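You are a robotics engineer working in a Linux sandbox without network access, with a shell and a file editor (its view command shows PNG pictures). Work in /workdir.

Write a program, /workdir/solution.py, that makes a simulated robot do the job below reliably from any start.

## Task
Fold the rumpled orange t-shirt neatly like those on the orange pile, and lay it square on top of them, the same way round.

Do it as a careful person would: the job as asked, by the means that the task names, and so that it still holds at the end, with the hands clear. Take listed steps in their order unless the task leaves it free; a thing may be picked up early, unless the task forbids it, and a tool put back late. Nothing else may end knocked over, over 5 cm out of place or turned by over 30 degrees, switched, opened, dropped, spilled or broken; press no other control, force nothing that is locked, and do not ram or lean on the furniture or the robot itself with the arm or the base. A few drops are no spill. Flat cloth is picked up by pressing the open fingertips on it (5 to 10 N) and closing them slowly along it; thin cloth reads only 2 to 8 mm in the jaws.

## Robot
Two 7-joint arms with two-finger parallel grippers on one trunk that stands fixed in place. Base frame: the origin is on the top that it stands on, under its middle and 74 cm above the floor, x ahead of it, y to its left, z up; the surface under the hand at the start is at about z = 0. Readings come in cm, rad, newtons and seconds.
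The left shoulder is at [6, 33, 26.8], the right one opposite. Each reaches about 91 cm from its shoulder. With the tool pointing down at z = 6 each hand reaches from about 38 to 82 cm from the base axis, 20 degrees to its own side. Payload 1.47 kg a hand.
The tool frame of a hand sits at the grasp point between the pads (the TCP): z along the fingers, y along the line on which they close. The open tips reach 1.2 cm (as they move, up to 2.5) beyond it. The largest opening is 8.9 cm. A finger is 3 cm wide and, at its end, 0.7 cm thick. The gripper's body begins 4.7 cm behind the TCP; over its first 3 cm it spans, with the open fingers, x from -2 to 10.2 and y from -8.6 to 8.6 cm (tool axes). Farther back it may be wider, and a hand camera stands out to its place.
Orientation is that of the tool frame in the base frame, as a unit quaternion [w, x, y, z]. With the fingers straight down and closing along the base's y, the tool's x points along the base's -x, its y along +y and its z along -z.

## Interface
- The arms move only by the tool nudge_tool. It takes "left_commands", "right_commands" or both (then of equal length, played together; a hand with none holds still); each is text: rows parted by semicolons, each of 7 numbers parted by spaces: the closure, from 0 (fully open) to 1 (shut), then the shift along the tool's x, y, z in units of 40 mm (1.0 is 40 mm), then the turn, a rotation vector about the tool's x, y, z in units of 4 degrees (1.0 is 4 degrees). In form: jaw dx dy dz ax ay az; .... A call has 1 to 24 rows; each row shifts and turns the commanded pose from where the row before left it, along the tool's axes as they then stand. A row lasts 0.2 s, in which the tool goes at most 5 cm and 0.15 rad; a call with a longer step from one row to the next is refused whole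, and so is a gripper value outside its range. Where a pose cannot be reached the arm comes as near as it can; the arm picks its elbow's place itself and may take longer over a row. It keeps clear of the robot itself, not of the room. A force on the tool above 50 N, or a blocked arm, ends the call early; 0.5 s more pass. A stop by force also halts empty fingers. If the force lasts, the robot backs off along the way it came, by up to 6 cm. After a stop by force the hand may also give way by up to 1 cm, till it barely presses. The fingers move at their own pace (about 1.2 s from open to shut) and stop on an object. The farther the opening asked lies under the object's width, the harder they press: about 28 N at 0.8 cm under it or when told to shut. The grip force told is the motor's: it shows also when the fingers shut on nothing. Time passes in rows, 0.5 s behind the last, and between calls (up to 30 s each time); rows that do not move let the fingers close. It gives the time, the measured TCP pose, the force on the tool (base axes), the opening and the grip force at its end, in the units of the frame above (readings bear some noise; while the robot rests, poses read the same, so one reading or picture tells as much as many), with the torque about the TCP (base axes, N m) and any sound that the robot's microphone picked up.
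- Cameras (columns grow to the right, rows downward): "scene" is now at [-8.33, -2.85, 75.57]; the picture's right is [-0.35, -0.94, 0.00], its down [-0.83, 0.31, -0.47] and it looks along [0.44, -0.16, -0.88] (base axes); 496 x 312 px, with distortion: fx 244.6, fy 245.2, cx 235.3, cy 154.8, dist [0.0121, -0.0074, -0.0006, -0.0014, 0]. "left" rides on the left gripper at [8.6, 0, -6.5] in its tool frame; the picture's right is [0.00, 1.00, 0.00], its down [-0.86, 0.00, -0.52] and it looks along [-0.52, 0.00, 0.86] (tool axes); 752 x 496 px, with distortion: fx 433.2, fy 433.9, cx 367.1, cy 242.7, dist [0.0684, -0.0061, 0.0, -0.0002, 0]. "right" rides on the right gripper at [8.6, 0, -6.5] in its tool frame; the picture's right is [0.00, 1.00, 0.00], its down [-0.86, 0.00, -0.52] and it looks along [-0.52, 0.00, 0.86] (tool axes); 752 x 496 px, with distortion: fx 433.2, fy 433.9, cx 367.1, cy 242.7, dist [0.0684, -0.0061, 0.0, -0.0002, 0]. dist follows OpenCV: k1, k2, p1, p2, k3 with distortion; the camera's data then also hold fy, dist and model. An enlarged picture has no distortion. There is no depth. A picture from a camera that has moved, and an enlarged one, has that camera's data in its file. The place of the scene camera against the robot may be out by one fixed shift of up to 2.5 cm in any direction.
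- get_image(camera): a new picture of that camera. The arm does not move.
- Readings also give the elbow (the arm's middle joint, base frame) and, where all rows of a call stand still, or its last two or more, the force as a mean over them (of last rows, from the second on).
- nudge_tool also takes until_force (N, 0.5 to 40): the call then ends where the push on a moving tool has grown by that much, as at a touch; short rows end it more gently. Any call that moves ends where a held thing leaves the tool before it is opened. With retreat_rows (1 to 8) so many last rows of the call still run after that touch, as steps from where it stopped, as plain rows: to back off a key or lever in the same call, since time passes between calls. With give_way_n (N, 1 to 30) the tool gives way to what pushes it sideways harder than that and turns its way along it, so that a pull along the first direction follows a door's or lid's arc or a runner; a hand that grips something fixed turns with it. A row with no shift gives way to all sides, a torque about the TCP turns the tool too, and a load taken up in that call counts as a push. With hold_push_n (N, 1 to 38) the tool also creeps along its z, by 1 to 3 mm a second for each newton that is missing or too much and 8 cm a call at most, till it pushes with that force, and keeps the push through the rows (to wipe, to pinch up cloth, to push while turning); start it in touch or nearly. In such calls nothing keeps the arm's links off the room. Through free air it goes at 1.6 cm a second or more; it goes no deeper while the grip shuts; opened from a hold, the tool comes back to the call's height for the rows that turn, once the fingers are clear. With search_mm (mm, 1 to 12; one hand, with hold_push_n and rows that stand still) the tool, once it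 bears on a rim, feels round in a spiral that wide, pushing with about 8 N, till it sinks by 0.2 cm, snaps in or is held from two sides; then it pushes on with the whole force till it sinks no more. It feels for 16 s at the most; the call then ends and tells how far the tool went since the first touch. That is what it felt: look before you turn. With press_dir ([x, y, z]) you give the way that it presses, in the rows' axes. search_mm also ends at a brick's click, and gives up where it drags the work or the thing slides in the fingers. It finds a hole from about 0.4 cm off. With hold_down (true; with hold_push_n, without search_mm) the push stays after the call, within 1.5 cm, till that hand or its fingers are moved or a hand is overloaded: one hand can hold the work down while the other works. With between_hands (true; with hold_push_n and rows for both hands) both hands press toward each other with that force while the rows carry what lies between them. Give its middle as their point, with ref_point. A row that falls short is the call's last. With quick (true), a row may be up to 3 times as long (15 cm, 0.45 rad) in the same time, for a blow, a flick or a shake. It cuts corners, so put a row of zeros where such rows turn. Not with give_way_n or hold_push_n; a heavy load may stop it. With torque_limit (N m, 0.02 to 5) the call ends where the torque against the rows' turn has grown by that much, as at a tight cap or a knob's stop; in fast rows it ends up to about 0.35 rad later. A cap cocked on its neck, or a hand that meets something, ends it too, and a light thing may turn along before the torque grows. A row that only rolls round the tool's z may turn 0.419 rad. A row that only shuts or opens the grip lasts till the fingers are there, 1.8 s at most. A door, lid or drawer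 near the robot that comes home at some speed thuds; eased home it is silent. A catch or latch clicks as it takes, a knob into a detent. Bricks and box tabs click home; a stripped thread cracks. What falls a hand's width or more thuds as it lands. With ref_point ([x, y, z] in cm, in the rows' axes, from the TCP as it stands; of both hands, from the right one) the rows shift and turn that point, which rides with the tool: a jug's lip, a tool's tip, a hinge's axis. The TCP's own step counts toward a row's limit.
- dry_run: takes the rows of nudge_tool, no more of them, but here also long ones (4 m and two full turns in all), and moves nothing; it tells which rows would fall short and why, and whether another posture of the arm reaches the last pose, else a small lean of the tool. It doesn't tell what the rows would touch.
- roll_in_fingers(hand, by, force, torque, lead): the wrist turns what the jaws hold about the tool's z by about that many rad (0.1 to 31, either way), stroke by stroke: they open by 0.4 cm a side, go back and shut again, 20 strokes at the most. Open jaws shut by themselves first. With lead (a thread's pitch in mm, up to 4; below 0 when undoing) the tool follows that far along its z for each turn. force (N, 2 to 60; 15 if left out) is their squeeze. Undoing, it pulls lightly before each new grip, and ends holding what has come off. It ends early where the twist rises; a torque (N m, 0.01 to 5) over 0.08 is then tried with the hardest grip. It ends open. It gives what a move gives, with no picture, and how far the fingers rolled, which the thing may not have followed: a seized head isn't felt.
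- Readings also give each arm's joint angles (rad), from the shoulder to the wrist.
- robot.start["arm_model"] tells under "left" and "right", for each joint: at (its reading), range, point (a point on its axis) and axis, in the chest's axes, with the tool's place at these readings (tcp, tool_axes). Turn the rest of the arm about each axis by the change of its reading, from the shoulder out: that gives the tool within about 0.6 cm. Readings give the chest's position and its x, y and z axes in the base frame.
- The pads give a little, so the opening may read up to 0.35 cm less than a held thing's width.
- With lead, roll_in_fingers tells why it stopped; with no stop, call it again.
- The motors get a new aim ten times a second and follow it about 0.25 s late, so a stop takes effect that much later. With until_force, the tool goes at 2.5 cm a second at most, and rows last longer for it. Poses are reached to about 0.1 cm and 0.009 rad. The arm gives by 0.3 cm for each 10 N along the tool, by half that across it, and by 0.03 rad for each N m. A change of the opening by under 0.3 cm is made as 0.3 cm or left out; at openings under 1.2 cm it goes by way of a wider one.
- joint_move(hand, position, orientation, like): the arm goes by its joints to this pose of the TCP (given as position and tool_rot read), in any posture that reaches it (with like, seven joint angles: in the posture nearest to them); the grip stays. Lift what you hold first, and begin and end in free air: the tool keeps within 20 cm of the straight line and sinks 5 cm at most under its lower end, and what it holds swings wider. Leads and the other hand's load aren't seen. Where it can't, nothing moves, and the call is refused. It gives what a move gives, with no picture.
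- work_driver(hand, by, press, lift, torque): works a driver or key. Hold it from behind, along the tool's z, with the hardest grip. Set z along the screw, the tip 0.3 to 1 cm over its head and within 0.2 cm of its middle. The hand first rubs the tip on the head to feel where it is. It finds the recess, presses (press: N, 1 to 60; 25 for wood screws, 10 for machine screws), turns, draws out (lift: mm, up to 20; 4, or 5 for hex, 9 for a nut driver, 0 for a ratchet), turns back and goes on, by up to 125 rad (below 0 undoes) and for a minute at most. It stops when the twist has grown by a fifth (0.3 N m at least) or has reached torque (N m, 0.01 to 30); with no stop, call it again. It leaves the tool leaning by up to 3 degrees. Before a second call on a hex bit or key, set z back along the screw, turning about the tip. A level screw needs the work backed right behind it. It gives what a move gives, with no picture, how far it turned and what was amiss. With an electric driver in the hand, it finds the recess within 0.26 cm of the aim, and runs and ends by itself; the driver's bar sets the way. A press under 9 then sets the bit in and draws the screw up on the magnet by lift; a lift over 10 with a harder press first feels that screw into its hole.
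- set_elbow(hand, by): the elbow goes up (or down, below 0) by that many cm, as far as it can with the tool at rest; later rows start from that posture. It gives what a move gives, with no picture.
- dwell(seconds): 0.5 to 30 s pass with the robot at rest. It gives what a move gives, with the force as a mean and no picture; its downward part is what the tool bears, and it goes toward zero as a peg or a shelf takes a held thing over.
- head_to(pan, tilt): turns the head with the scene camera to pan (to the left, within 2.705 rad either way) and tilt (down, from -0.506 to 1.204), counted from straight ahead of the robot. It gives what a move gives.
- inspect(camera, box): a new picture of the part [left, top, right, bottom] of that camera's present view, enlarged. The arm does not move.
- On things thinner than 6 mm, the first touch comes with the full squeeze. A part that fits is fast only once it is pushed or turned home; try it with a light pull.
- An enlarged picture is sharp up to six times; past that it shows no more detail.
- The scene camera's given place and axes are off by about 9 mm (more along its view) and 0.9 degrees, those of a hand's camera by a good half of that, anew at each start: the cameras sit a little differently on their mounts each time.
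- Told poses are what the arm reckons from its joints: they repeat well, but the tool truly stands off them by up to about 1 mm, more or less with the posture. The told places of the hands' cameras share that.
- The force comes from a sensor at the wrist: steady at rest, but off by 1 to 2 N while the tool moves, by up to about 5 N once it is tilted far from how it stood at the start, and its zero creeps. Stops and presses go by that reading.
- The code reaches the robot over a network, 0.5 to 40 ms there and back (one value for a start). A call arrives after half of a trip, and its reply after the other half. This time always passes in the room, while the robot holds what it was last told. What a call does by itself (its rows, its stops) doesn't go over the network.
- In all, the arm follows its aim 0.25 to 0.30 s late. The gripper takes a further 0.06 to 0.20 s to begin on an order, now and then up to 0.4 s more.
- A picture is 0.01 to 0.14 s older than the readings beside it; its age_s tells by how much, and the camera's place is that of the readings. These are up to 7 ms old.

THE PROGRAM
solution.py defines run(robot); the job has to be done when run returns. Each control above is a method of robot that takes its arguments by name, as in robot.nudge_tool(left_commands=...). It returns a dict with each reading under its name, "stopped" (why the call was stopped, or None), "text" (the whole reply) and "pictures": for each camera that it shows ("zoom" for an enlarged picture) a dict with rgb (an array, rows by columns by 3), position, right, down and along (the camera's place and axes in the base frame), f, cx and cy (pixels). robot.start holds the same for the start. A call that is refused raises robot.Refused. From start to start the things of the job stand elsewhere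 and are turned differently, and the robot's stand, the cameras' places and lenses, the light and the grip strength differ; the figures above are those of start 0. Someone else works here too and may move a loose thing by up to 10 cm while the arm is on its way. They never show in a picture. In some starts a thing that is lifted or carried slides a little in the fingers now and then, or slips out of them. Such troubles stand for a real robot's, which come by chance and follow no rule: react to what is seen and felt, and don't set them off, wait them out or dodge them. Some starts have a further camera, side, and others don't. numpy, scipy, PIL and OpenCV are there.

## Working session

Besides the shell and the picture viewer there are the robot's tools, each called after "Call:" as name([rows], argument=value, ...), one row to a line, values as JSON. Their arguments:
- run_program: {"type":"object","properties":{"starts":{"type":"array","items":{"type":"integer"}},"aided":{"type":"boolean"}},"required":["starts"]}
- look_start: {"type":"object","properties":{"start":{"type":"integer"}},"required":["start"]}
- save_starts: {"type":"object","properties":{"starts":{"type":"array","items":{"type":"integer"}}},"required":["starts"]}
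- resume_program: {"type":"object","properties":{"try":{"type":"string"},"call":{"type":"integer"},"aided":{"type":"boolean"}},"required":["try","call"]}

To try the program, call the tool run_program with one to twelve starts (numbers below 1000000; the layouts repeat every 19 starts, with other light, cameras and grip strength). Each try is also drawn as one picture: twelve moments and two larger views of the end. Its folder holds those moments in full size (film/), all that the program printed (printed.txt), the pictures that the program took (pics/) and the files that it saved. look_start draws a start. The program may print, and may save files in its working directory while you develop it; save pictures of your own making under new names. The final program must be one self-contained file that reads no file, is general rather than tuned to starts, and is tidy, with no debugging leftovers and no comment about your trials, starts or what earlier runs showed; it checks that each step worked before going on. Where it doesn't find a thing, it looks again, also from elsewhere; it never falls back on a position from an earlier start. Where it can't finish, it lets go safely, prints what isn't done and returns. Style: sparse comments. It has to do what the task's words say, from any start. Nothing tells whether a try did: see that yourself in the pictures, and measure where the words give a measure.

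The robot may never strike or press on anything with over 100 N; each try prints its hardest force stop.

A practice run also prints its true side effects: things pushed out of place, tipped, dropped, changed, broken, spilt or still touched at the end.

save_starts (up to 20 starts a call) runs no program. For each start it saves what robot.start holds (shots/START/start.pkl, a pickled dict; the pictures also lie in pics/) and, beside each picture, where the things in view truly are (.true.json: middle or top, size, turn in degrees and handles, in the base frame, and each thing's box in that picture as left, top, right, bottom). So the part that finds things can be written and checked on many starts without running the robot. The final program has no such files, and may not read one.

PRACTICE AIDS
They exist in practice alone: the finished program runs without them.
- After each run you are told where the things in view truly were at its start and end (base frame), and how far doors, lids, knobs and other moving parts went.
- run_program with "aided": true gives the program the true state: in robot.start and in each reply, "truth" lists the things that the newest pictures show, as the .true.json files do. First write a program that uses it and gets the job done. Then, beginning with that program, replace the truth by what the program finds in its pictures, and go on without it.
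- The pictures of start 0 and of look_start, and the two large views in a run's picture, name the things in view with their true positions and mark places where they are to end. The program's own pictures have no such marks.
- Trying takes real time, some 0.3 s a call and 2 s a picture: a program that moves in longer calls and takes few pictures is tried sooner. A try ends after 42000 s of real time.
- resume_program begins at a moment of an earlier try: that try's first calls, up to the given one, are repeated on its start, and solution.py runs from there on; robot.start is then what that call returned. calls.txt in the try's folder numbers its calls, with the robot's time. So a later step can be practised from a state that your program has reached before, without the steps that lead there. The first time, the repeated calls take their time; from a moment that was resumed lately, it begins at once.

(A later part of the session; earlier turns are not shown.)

View /workdir/tmp/m.png

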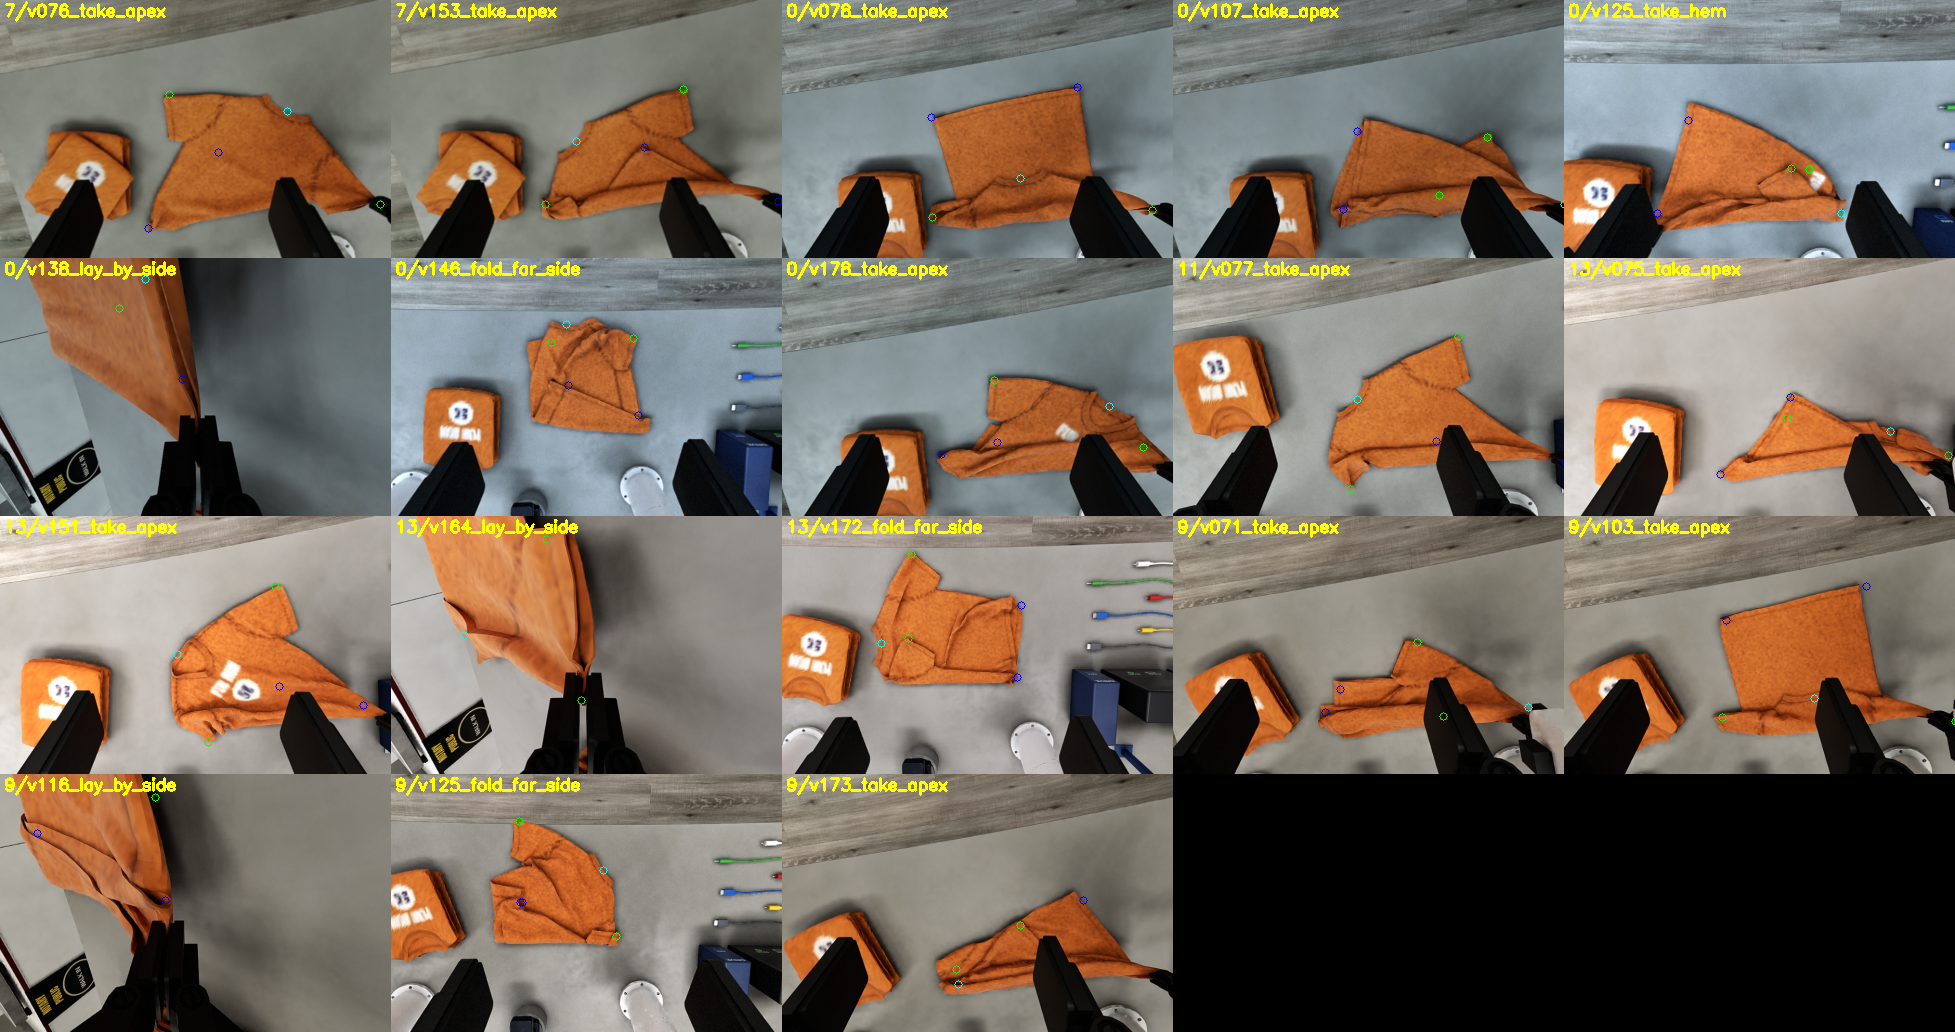

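View /workdir/tmp/m2.png

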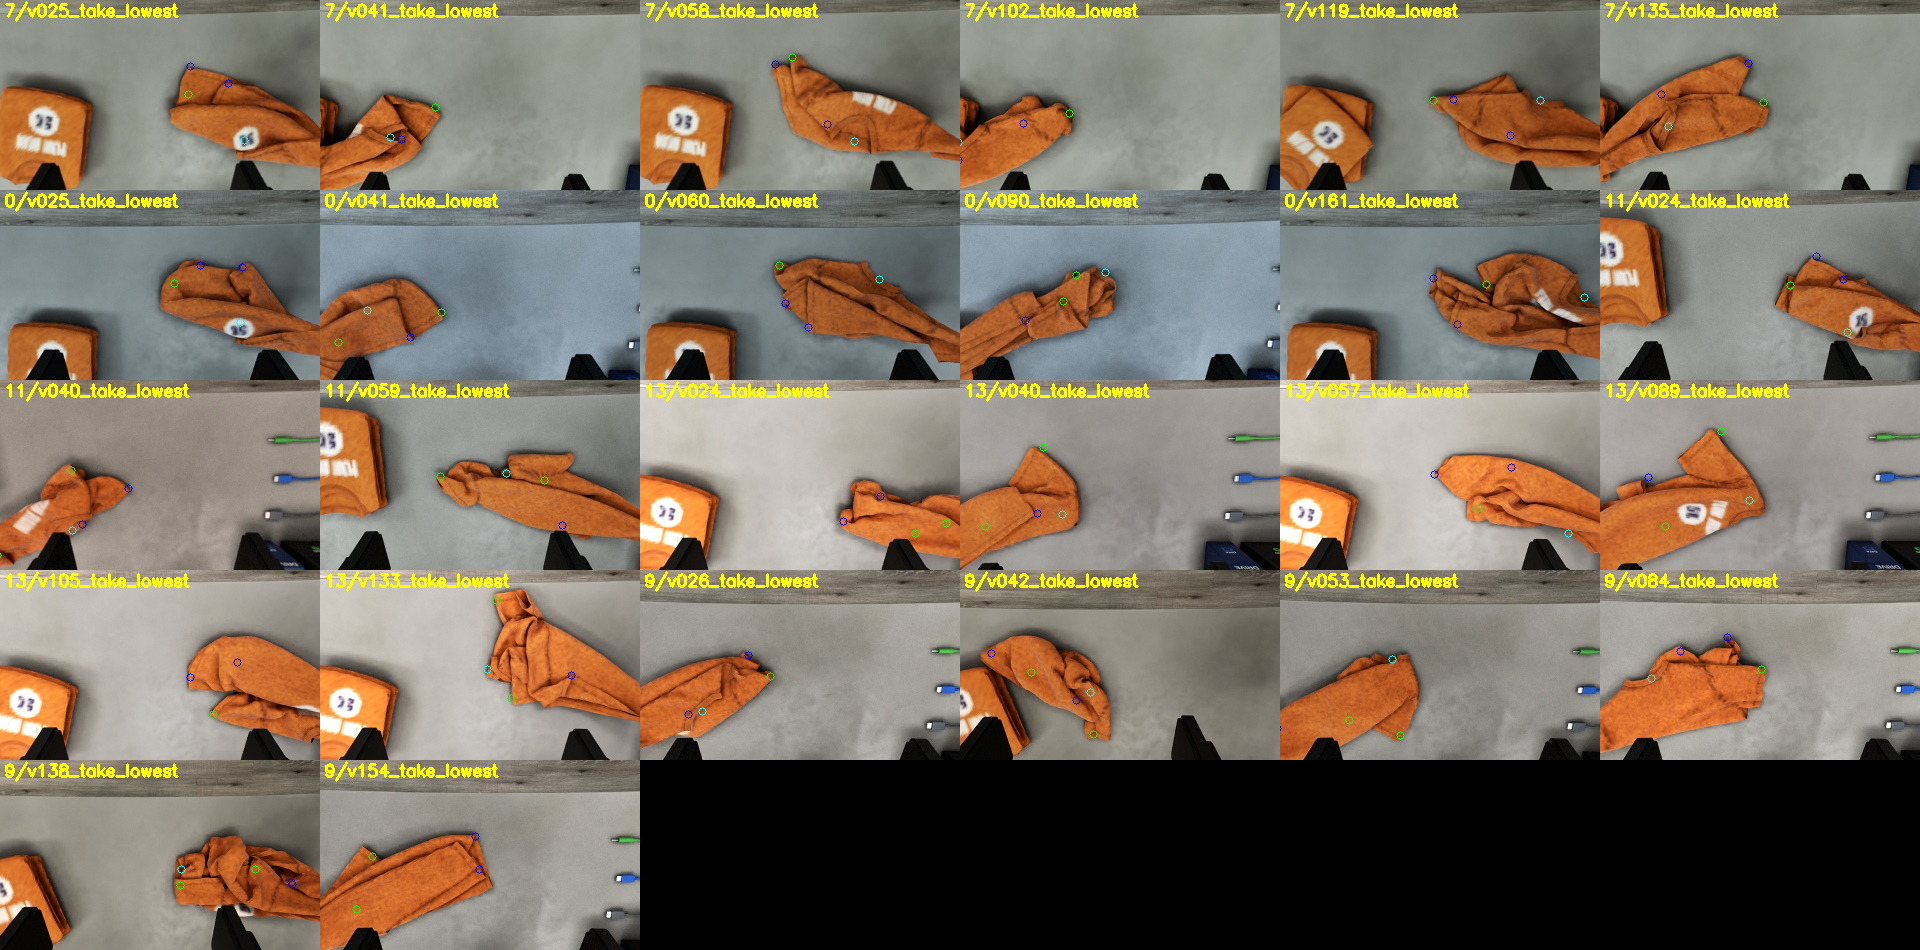

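```bash
cd /workdir && ls && wc -l src/*.py && cat src/a_motion.py
```

```text
__pycache__
kin.py
lg.py
mk.sh
mock0.py
mont.py
pics
pk.py
runs
sh.py
shots
sim
solution.py
src
start0
tmp
  194 src/a_motion.py
  170 src/b_vision.py
   92 src/base0.py
  128 src/base1.py
  153 src/base2.py
  455 src/c_skills.py
   68 src/dev.py
   20 src/e1.py
   36 src/e2.py
   11 src/e3.py
   19 src/e4.py
  144 src/e5.py
  212 src/e6.py
 1702 total
"""Spread a rumpled t-shirt, fold it like those on the pile and lay it on them. Lengths in cm, angles in degrees."""
import cv2
import numpy as np
from scipy.optimize import least_squares
from scipy.spatial.transform import Rotation as Rot

HANDS = ("left", "right")
OTHER = {"left": "right", "right": "left"}
SIGN = {"left": 1, "right": -1}
BASE = {"left": np.array([6.0, 33.0]), "right": np.array([6.0, -33.0])}
USUAL_BEARING = {"left": 25, "right": 5}
DOWN = np.diag([-1.0, 1.0, -1.0])
SPAN = 8.88
TIP = 2.43
LEANS = np.arange(-60, 80, 0.25)


class Setback(Exception):
    """A step did not work; the job goes on from a fresh look."""


def unit(v):
    v = np.asarray(v, float)
    return v / (np.linalg.norm(v) + 1e-9)


def heading(v):
    return float(np.degrees(np.arctan2(v[1], v[0])))


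def way(angle):
    return np.array([np.cos(np.radians(angle)), np.sin(np.radians(angle))])


def across(v):
    return np.array([-v[1], v[0]])


def wrap(angle):
    return (angle + 180) % 360 - 180


def dist(a, b):
    return float(np.hypot(a[0] - b[0], a[1] - b[1]))


def pose(xy, z, yaw, lean=(0, 0), gap=SPAN):
    """Place of the shut fingertips, yaw (180: camera ahead), lean of the fingers toward x and y, opening."""
    return np.array([xy[0], xy[1], z, yaw, lean[0], lean[1], gap], float)


def change(p, xy=None, z=None, yaw=None, lean=None, gap=None):
    p = p.copy()
    for part, value in ((slice(0, 2), xy), (2, z), (3, yaw), (slice(4, 6), lean), (6, gap)):
        if value is not None:
            p[part] = value
    return p


def leaning(lean):
    return Rot.from_rotvec([lean[1], -lean[0], 0], degrees=True)


def axes(p):
    return (leaning(p[4:6]) * Rot.from_euler("z", p[3], degrees=True)).as_matrix() @ DOWN


def yaw_for(hand, xy, closing, prefer=180):
    """The yaw that closes the jaws along a line, nearest to `prefer` counted from the arm's own direction."""
    mid = heading(np.asarray(xy) - BASE[hand]) + prefer
    return mid + (heading(closing) - mid) % 180 - 90


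def in_reach(hand, p):
    """The pose with its lean changed as little as the arm's reach demands."""
    out = unit(p[:2] - BASE[hand])
    s, c = np.sin(np.radians(LEANS)), np.cos(np.radians(LEANS))
    far, high = dist(p, BASE[hand]) - 29.3 * s - 7.6 * c, p[2] + 29.3 * c - 7.6 * s - 26.8
    miss = np.maximum(np.hypot(far, high) - 62.0, 0) + np.maximum(15.8 - far, 0)
    want = p[4:6] @ out
    best = LEANS[np.argmin(miss * 100 + np.abs(LEANS - want))]
    return change(p, lean=p[4:6] + out * (best - want))


def resting(p, height):
    """The pose lowered till its lower fingertip is at this height."""
    R = axes(p)
    back = TIP - np.interp(p[6], [0, 2.7, 4.5, 6.5, SPAN], [2.43, 2.5, 2.36, 2.0, 1.22])
    return change(p, z=height + back * R[2, 2] + abs(R[2, 1]) * (p[6] / 2 + 0.6) + abs(R[2, 0]))


class Arms:
    def __init__(self, robot):
        self.robot = robot
        self.state = dict(robot.start)
        self.at = {h: self.measured(h, SPAN if self.width(h) > 2.2 else 0) for h in HANDS}

    def __getitem__(self, hand):
        return self.at[hand]

    def width(self, hand):
        return self.state[hand + "_gripper_width"]

    def force(self, hand):
        return np.array(self.state[hand + "_wrist_force"], float)

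    def holds(self, hand):
        return self.at[hand][6] == 0 and self.width(hand) > 0.08

    def tool(self, hand):
        w, x, y, z = self.state[hand + "_tool_rot"]
        return np.array(self.state[hand + "_position"], float), Rot.from_quat([x, y, z, w]).as_matrix()

    def measured(self, hand, gap, near=None):
        tcp, R = self.tool(hand)
        tip = tcp + TIP * R[:, 2]
        lean = unit(R[:2, 2]) * np.degrees(np.arccos(np.clip(-R[2, 2], -1, 1)))
        yaw = heading(-leaning(lean).inv().apply(R[:, 0]))
        if near is None:
            near = heading(tip[:2] - BASE[hand]) + 180 + SIGN[hand] * np.degrees(self.state[hand + "_joint angles"][6])
        return pose(tip, tip[2], near + wrap(yaw - near), lean, gap)

    def rows(self, hand, poses):
        tcp, R = self.tool(hand)
        rows = []
        for p in poses:
            S = axes(p)
            goal = p[:3] - TIP * S[:, 2]
            row = np.clip(1 - p[6] / SPAN, 0, 1), *(R.T @ (goal - tcp) / 4), *(Rot.from_matrix(R.T @ S).as_rotvec(degrees=True) / 4)
            rows.append(" ".join("%.4f" % v for v in row))
            tcp, R = goal, S
        return "; ".join(rows)

    def plan(self, goals, step, turn):
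        """One pose a row, from where the hands are through their goals, leg by leg together."""
        now = {h: self.at[h] for h in goals}
        paths = {h: [] for h in goals}
        for leg in range(max(map(len, goals.values()))):
            then = {h: in_reach(h, g[min(leg, len(g) - 1)]) for h, g in goals.items()}
            fine, cost = {}, np.zeros(12)
            for h in goals:
                fine[h] = np.array([now[h]] + [in_reach(h, p) for p in np.linspace(now[h], then[h], 13)[1:]])
                R = Rot.from_matrix([axes(p) for p in fine[h]])
                shifts = np.linalg.norm(np.diff(fine[h][:, :3] - R.apply([0, 0, TIP]), axis=0), axis=1)
                cost = np.max([cost, shifts / step, (R[:-1].inv() * R[1:]).magnitude() / turn], axis=0)
            total = np.r_[0, np.cumsum(cost + 1e-4)]
            marks = np.linspace(0, total[-1], int(np.ceil(total[-1])) + 1)[1:]
            for h in goals:
                paths[h] += list(np.stack([np.interp(marks, total, column) for column in fine[h].T], 1))
            now = then
        return paths

    def go(self, goals, step=4.6, **options):
        """Moves through the poses given for each hand, `step` cm a row. Returns why it was stopped, if it was."""
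        goals = {h: g if isinstance(g, list) else [g] for h, g in goals.items()}
        quick = step > 4.8
        if quick:
            options["quick"] = True
        paths = self.plan(goals, step, 0.3 if quick else 0.138)
        while True:
            left = len(next(iter(paths.values())))
            size = -(-left // -(-left // 24))
            commands = {h + "_commands": self.rows(h, path[:size]) for h, path in paths.items()}
            self.state.update(self.robot.nudge_tool(**commands, **options))
            for h, path in paths.items():
                self.at[h] = self.measured(h, path[size - 1][6], path[size - 1][3])
            if self.state["stopped"] or size == left:
                return self.state["stopped"]
            paths = self.plan({h: path[size:] for h, path in paths.items()}, *((14, 0.43) if quick else (4.95, 0.148)))

    def picture(self, hand):
        self.state.update(self.robot.get_image(camera=hand))
        return self.state["pictures"][hand]

    def fingers(self, hand):
        tcp, R = self.tool(hand)
        half = self.width(hand) / 2
        tip = 1.6 if half > 4 else 2.8
        shape = np.array([(x, y, z) for x in (-1.8, 1.8) for y, z in ((half - 0.3, tip), (half + 1.2, tip), (half - 0.3, -4), (half + 2.6, -4))])
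        return [tcp + shape * [1, side, 1] @ R.T for side in (1, -1)]

    def centre_elbow(self, hand):
        """Takes out the sideways drift of the elbow; the hand must be in free air."""
        tcp, R = self.tool(hand)
        inward = -SIGN[hand] * heading((tcp - 27 * R[:, 2])[:2] - BASE[hand])
        twist = (inward - USUAL_BEARING[hand]) / 2
        if abs(np.degrees(self.state[hand + "_joint angles"][2]) - twist) < 16:
            return
        like = np.radians([inward - twist, -20, twist, 100, 0, 85, inward + SIGN[hand] * (self.at[hand][3] - 180)])
        try:
            self.state.update(self.robot.joint_move(hand=hand, position=tcp.tolist(), orientation=list(self.state[hand + "_tool_rot"]), like=like.tolist()))
        except self.robot.Refused:
            self.state.update(self.robot.set_elbow(hand=hand, by=15))
        self.at[hand] = self.measured(hand, self.at[hand][6], self.at[hand][3])
```

```bash
cd /workdir && cat src/b_vision.py && cat src/dev.py
```

```text
CELL = 0.2
CORNER = np.array([-2.0, -66.0])
GRID = CORNER + CELL * np.indices((390, 640)).transpose(1, 2, 0)

# Half of the flat shirt's outline, across and up from the middle of its hem.
HEM, ARMPIT, CUFF, SLEEVE, NECK, NAPE = np.array([(16.1, 0), (16.2, 26), (19.6, 24.3), (25.1, 32.5), (5.3, 41.3), (0, 39.1)])
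HALF = np.array([HEM, ARMPIT, CUFF, SLEEVE, NECK, (3.2, 39.7), NAPE])
OUTLINE = np.vstack([HALF, HALF[-2::-1] * [-1, 1]])


class Frame:
    """A place on the table: v runs toward the collar, u to the right of that."""

    def __init__(self, origin, angle):
        self.origin, self.angle = np.array(origin, float), wrap(angle)
        self.up, self.side = way(angle), way(angle - 90)

    def __call__(self, uv):
        return self.origin + np.asarray(uv, float) @ [self.side, self.up]

    def local(self, xy):
        return (np.asarray(xy) - self.origin) @ np.transpose([self.side, self.up])


def project(pic, points):
    q = (points - pic["position"]) @ np.transpose([pic["right"], pic["down"], pic["along"]])
    depth = np.maximum(q[..., 2], 0.5)
    x, y = np.clip(q[..., 0] / depth, -1.5, 1.5), np.clip(q[..., 1] / depth, -1.5, 1.5)
    k1, k2, p1, p2, k3 = pic.get("dist", np.zeros(5))
    r2 = x * x + y * y
    radial = 1 + r2 * (k1 + r2 * (k2 + r2 * k3))
    u = pic["f"] * (x * radial + 2 * p1 * x * y + p2 * (r2 + 2 * x * x)) + pic["cx"]
    v = pic.get("fy", pic["f"]) * (y * radial + p1 * (r2 + 2 * y * y) + 2 * p2 * x * y) + pic["cy"]
    return np.stack([u, v], -1)


def remounted(pic, error):
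    """The picture with its camera shifted and turned in its own axes."""
    R = np.array([pic["right"], pic["down"], pic["along"]])
    right, down, along = Rot.from_rotvec(error[3:], degrees=True).as_matrix() @ R
    return {**pic, "position": pic["position"] + error[:3] @ R, "right": right, "down": down, "along": along}


def triangulate(sightings, guess):
    """A mark's place and the hand cameras' mounting errors, from (hand, picture, pixel) sightings of it."""
    def misses(x):
        errors = dict(zip(HANDS, x[3:].reshape(2, 6)))
        return np.concatenate([project(remounted(pic, errors[h]), x[:3]) - pixel for h, pic, pixel in sightings] + [x[3:] / 0.35])

    fit = least_squares(misses, np.r_[guess, np.zeros(12)])
    return fit.x[:3], dict(zip(HANDS, fit.x[3:].reshape(2, 6))), np.abs(fit.fun[:-12]).max()


def disc(radius):
    return cv2.getStructuringElement(cv2.MORPH_ELLIPSE, (2 * round(radius / CELL) + 1,) * 2)


def grown(mask, radius):
    return (cv2.dilate if radius > 0 else cv2.erode)(mask.astype(np.uint8), disc(abs(radius))) > 0


def filled(polygon):
    cells = np.round((polygon - CORNER)[:, ::-1] / CELL * 16).astype(np.int32)
    return cv2.fillPoly(np.zeros(GRID.shape[:2], np.uint8), [cells], 1, shift=4) > 0


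def area(mask):
    return mask.sum() * CELL ** 2


def sample(field, points):
    cells = ((points - CORNER) / CELL).astype(np.float32).reshape(1, -1, 2)
    return cv2.remap(field.astype(np.float32), cells[..., 1], cells[..., 0], cv2.INTER_LINEAR, borderMode=cv2.BORDER_REPLICATE)[0]


def along_outline(polygon, spacing=1.0):
    ends = zip(polygon, np.roll(polygon, -1, 0))
    return np.vstack([np.linspace(a, b, max(1, round(dist(a, b) / spacing)), endpoint=False) for a, b in ends])


def block(frame, half, top):
    return np.array([[*frame(half * [u, v]), z] for u in (-1, 1) for v in (-1, 1) for z in (0, top)])


class View:
    """A picture redrawn as a map of the level z; `screens` are convex bodies that hide what is behind them."""

    def __init__(self, pic, z=0.5, screens=()):
        self.pic, self.z = pic, z
        pixels = project(pic, np.dstack([GRID, np.full(GRID.shape[:2], z)])).astype(np.float32)
        clear = np.pad(np.ones(np.subtract(pic["rgb"].shape[:2], 4), np.uint8), 2)
        for body in screens:
            cv2.fillConvexPoly(clear, cv2.convexHull(project(pic, body).astype(np.int32)), 0)
        self.seen = cv2.remap(clear, pixels, None, cv2.INTER_NEAREST) > 0
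        rgb = cv2.remap(cv2.GaussianBlur(pic["rgb"].astype(np.float32), (0, 0), 0.7), pixels, None, cv2.INTER_LINEAR) + 1
        plain = self.seen & (np.ptp(rgb, axis=2) < 0.3 * rgb.max(2)) & (rgb.max(2) > 50)
        if plain.any():
            grey = np.median(rgb[plain], axis=0)
            rgb *= grey.mean() / grey
        self.light = rgb.mean(2)
        red, green, blue = rgb.transpose(2, 0, 1)
        orange = self.seen & (red - blue > 0.36 * red + 3) & (red > 1.15 * green) & (green > 0.9 * blue)
        self.orange = grown(grown(orange, -0.4), 0.4)

    def blobs(self):
        """The patches of orange cloth, print included, largest first."""
        closed = grown(grown(self.orange, 0.4), -0.4).astype(np.uint8)
        rims = sorted(cv2.findContours(closed, cv2.RETR_EXTERNAL, cv2.CHAIN_APPROX_NONE)[0], key=cv2.contourArea, reverse=True)
        return [cv2.fillPoly(np.zeros_like(closed), [rim], 1) > 0 for rim in rims if cv2.contourArea(rim) * CELL ** 2 > 25]

    def print_on(self, blob):
        return grown(blob, -0.6) & self.seen & ~self.orange & (self.light > 0.9 * np.median(self.light[blob]))

    def table_edge(self):
        """How far ahead the smooth top gives way to the floor."""
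        light = cv2.GaussianBlur(np.log(self.light), (0, 0), 2, sigmaY=0.7)
        rough = np.abs(light - cv2.GaussianBlur(light, (1, 9), 0))
        bare = grown(self.seen, -1.4) & ~grown(self.orange, 3) & (np.abs(GRID[..., 1] + 5) < 38)
        rows = np.array([np.log(np.median(r[b]) + 1e-4) if b.sum() > 50 else np.nan for r, b in zip(rough, bare)])
        steps = np.array([rows[i:i + 15].mean() - rows[i - 15:i].mean() if GRID[i, 0, 0] > 35 else 0 for i in range(len(rows) - 15)])
        best = np.argmax(np.nan_to_num(steps))
        return float(GRID[best, 0, 0] + 0.7) if steps[best] > 0.5 else None


def rectangle(blob):
    """The middle and heading of the long axis, the size, and how well the patch fills it."""
    middle, size, angle = cv2.minAreaRect(GRID[blob].astype(np.float32))
    frame = Frame(middle, angle if size[0] > size[1] else angle + 90)
    return frame, np.sort(size), area(blob) / np.prod(np.add(size, CELL))


def collar_first(view, blob, frame, size):
    """The frame turned toward the end of a folded shirt that shows the collar's seams."""
    seams = np.hypot(*np.gradient(cv2.GaussianBlur(np.log(view.light), (0, 0), 0.8)))
    u, v = frame.local(GRID).transpose(2, 0, 1)
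    cloth = grown(blob, -1.0) & ~grown(view.print_on(blob), 1.0) & (np.abs(u) < 0.3 * size[0])
    ends = [np.mean(seams[cloth & (sign * v > 0.25 * size[1])]) for sign in (1, -1)]
    return Frame(frame.origin, frame.angle + 180 * (ends[1] > ends[0])), max(ends) / min(ends)


def tip_of(points, direction):
    """The end of the cloth in a direction, and the way in which that corner points."""
    reach = points @ direction
    end = points[reach > reach.max() - 0.35].mean(0)
    near = points[np.linalg.norm(points - end, axis=1) < 4.5]
    return end, unit(end - near.mean(0))


def fit_outline(cloth, known, polygon, guesses):
    """The frame that lays a polygon best on the cloth's rim, and how far outside the rim each of its points lies."""
    inside = cv2.distanceTransform((cloth | ~known).astype(np.uint8), cv2.DIST_L2, 5)
    outside = cv2.distanceTransform((~cloth).astype(np.uint8), cv2.DIST_L2, 5)
    field = (outside - inside + np.where(cloth, 0.5, -0.5)) * CELL
    rim, sure = along_outline(polygon), grown(known, -0.6)

    def misses(x, frame=None):
        points = (frame or Frame(x[:2], x[2]))(rim)
        return sample(field, points) * (sample(sure, points) > 0.5)

    def overlap(frame):
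        shape = filled(frame(polygon)) & known
        return (shape & cloth).sum() / max((shape | cloth & known).sum(), 1)

    fits = [least_squares(misses, [*g.origin, g.angle], loss="soft_l1", f_scale=0.4, x_scale=[1, 1, 3], max_nfev=30,
                          jac=lambda x: np.transpose([(misses(x + d) - misses(x - d)) / (2 * d.max()) for d in np.diag([0.2, 0.2, 0.6])])).x
            for g in sorted(guesses, key=overlap, reverse=True)[:3]]
    best = max((Frame(x[:2], x[2]) for x in fits), key=overlap)
    return best, overlap(best), rim, misses(None, best)


# ---- development only
import pickle, time, traceback
np.set_printoptions(precision=1, suppress=True, linewidth=250)
T0 = time.time(); LIMIT = 6800; _log = open("log.txt", "w"); _run = run
class TimeUp(Exception): pass
def log(*a): print(*[round(float(x), 2) if isinstance(x, (float, np.floating)) else np.array(x) if isinstance(x, list) else x for x in a], file=_log, flush=True)

class Spy:
    def __init__(s, robot):
        s.r = robot; s.start = robot.start; s.Refused = robot.Refused; s.last = dict(robot.start); s.n = 0; s.stage = ""; s.job = None; s.shirt = None; s.cam = None
        pics = s.start["pictures"]
        if "scene" in pics and "side" not in pics:
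            s.cam = ("scene", None); s.call("head_to", pan=-0.1, tilt=1.1)
        for c in ("scene", "side"):
            if c in pics and pics[c]["position"][0] > 300 and pics[c]["position"][1] < 250 and not s.cam:
                uv = project(pics[c], np.array([[x, y, z] for x in (10, 62) for y in (-48, 45) for z in (-12, 58)], float))
                s.cam = (c, [int(v) for v in (*uv.min(0), *uv.max(0))])
    def call(s, name, **k):
        if time.time() - T0 > LIMIT and s.stage != "end": raise TimeUp()
        try: out = getattr(s.r, name)(**k)
        except s.Refused as e: log("   REFUSED", name, str(e)[:300]); raise
        s.n += 1; s.last.update(out)
        s.shirt = next((t for t in out.get("truth") or [] if t["name"] == "orange t-shirt"), s.shirt)
        if name in ("nudge_tool", "joint_move", "set_elbow"):
            o = s.last; rows = max([v.count(";") + 1 for v in k.values() if isinstance(v, str)], default=0)
            log(f"   #{s.n} {name[:5]}{rows} t={o['t']:.1f} r={time.time() - T0:.0f}", *[f"{h[0]}{np.array(o[h + '_position'])} F{np.array(o[h + '_wrist_force'])} w{o[h + '_gripper_width']} q{np.array(o[h + '_joint angles'][:3])}" for h in HANDS],
                (o["stopped"] or "")[:110], *[l[:200] for l in o["text"].split("\n") if "short" in l or "sound" in l or "thud" in l])
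            if name == "nudge_tool" and s.stage not in ("survey", "") and min(o[h + "_gripper_width"] for h in HANDS) < 4: s.shot()
        if name == "get_image" and k["camera"] in HANDS:
            j = s.job; o = s.last
            pickle.dump({"pic": out["pictures"][k["camera"]], "truth": out.get("truth"), "state": {a: v for a, v in o.items() if a not in ("pictures", "truth")}, "hand": k["camera"],
                         "job": j and {a: v if a != "pile" or v is None else (v.origin, v.angle) for a, v in vars(j).items() if a != "arms"}}, open(f"v{s.n:03d}_{s.stage}.pkl", "wb"))
        return out
    def shot(s):
        if not s.cam: return
        n = s.n
        out = s.call("inspect", camera=s.cam[0], box=s.cam[1]) if s.cam[1] else s.call("get_image", camera=s.cam[0])
        cv2.imwrite(f"s{n:03d}_{s.stage}.jpg", out["pictures"]["zoom" if s.cam[1] else s.cam[0]]["rgb"][:, :, ::-1])
    def __getattr__(s, name): return lambda **k: s.call(name, **k)

def run(robot):
    spy = Spy(robot)
    Job.note = lambda self, *a: log("NOTE", *a)
    def hook(name):
        f = getattr(Job, name)
        def g(self, *a, **k):
            spy.job = self; before, spy.stage = spy.stage, name; r = "FAIL"
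            try: r = f(self, *a, **k); return r
            finally:
                t = spy.shirt
                log(f"{name} ->", r if isinstance(r, (str, bool, float, np.bool_)) else "", f"t={spy.last['t']:.0f}", *([f"hem {t['own_corners'][:2]} sleeves {t['own_corners'][2:]} neck {t['neck']} open {t['lies_open']} top {t['top_z']}"] if t and "own_corners" in t else []))
                spy.stage = before
        setattr(Job, name, g)
    for name in STAGES: hook(name)
    try: _run(spy)
    except TimeUp: log("TIME UP")
    except Exception: log(traceback.format_exc()); print(traceback.format_exc()[-600:])
    spy.stage = "end"
    try:
        j = spy.job
        if not any(j.arms.holds(h) for h in HANDS):
            j.travel({"left": camera_over(j.pile.origin + [3, 0], 45, 150), "right": OVERHEAD if j.pile.origin[1] > 25 else change(OVERHEAD, xy=[42, -26])}); j.arms.picture("right"); j.arms.picture("left")
            j.travel({"left": pose(j.pile.origin + [24, 4], 12, 20 + 300, (5, 0))}) if False else None
            log("TRUTH", spy.last.get("truth"))
    except Exception: log(traceback.format_exc())
STAGES = "survey take_heap take_lowest stretch lay_out take_apex take_hem lay_by_side fold_near_side fold_far_side fold_hem stack let_go".split()
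```

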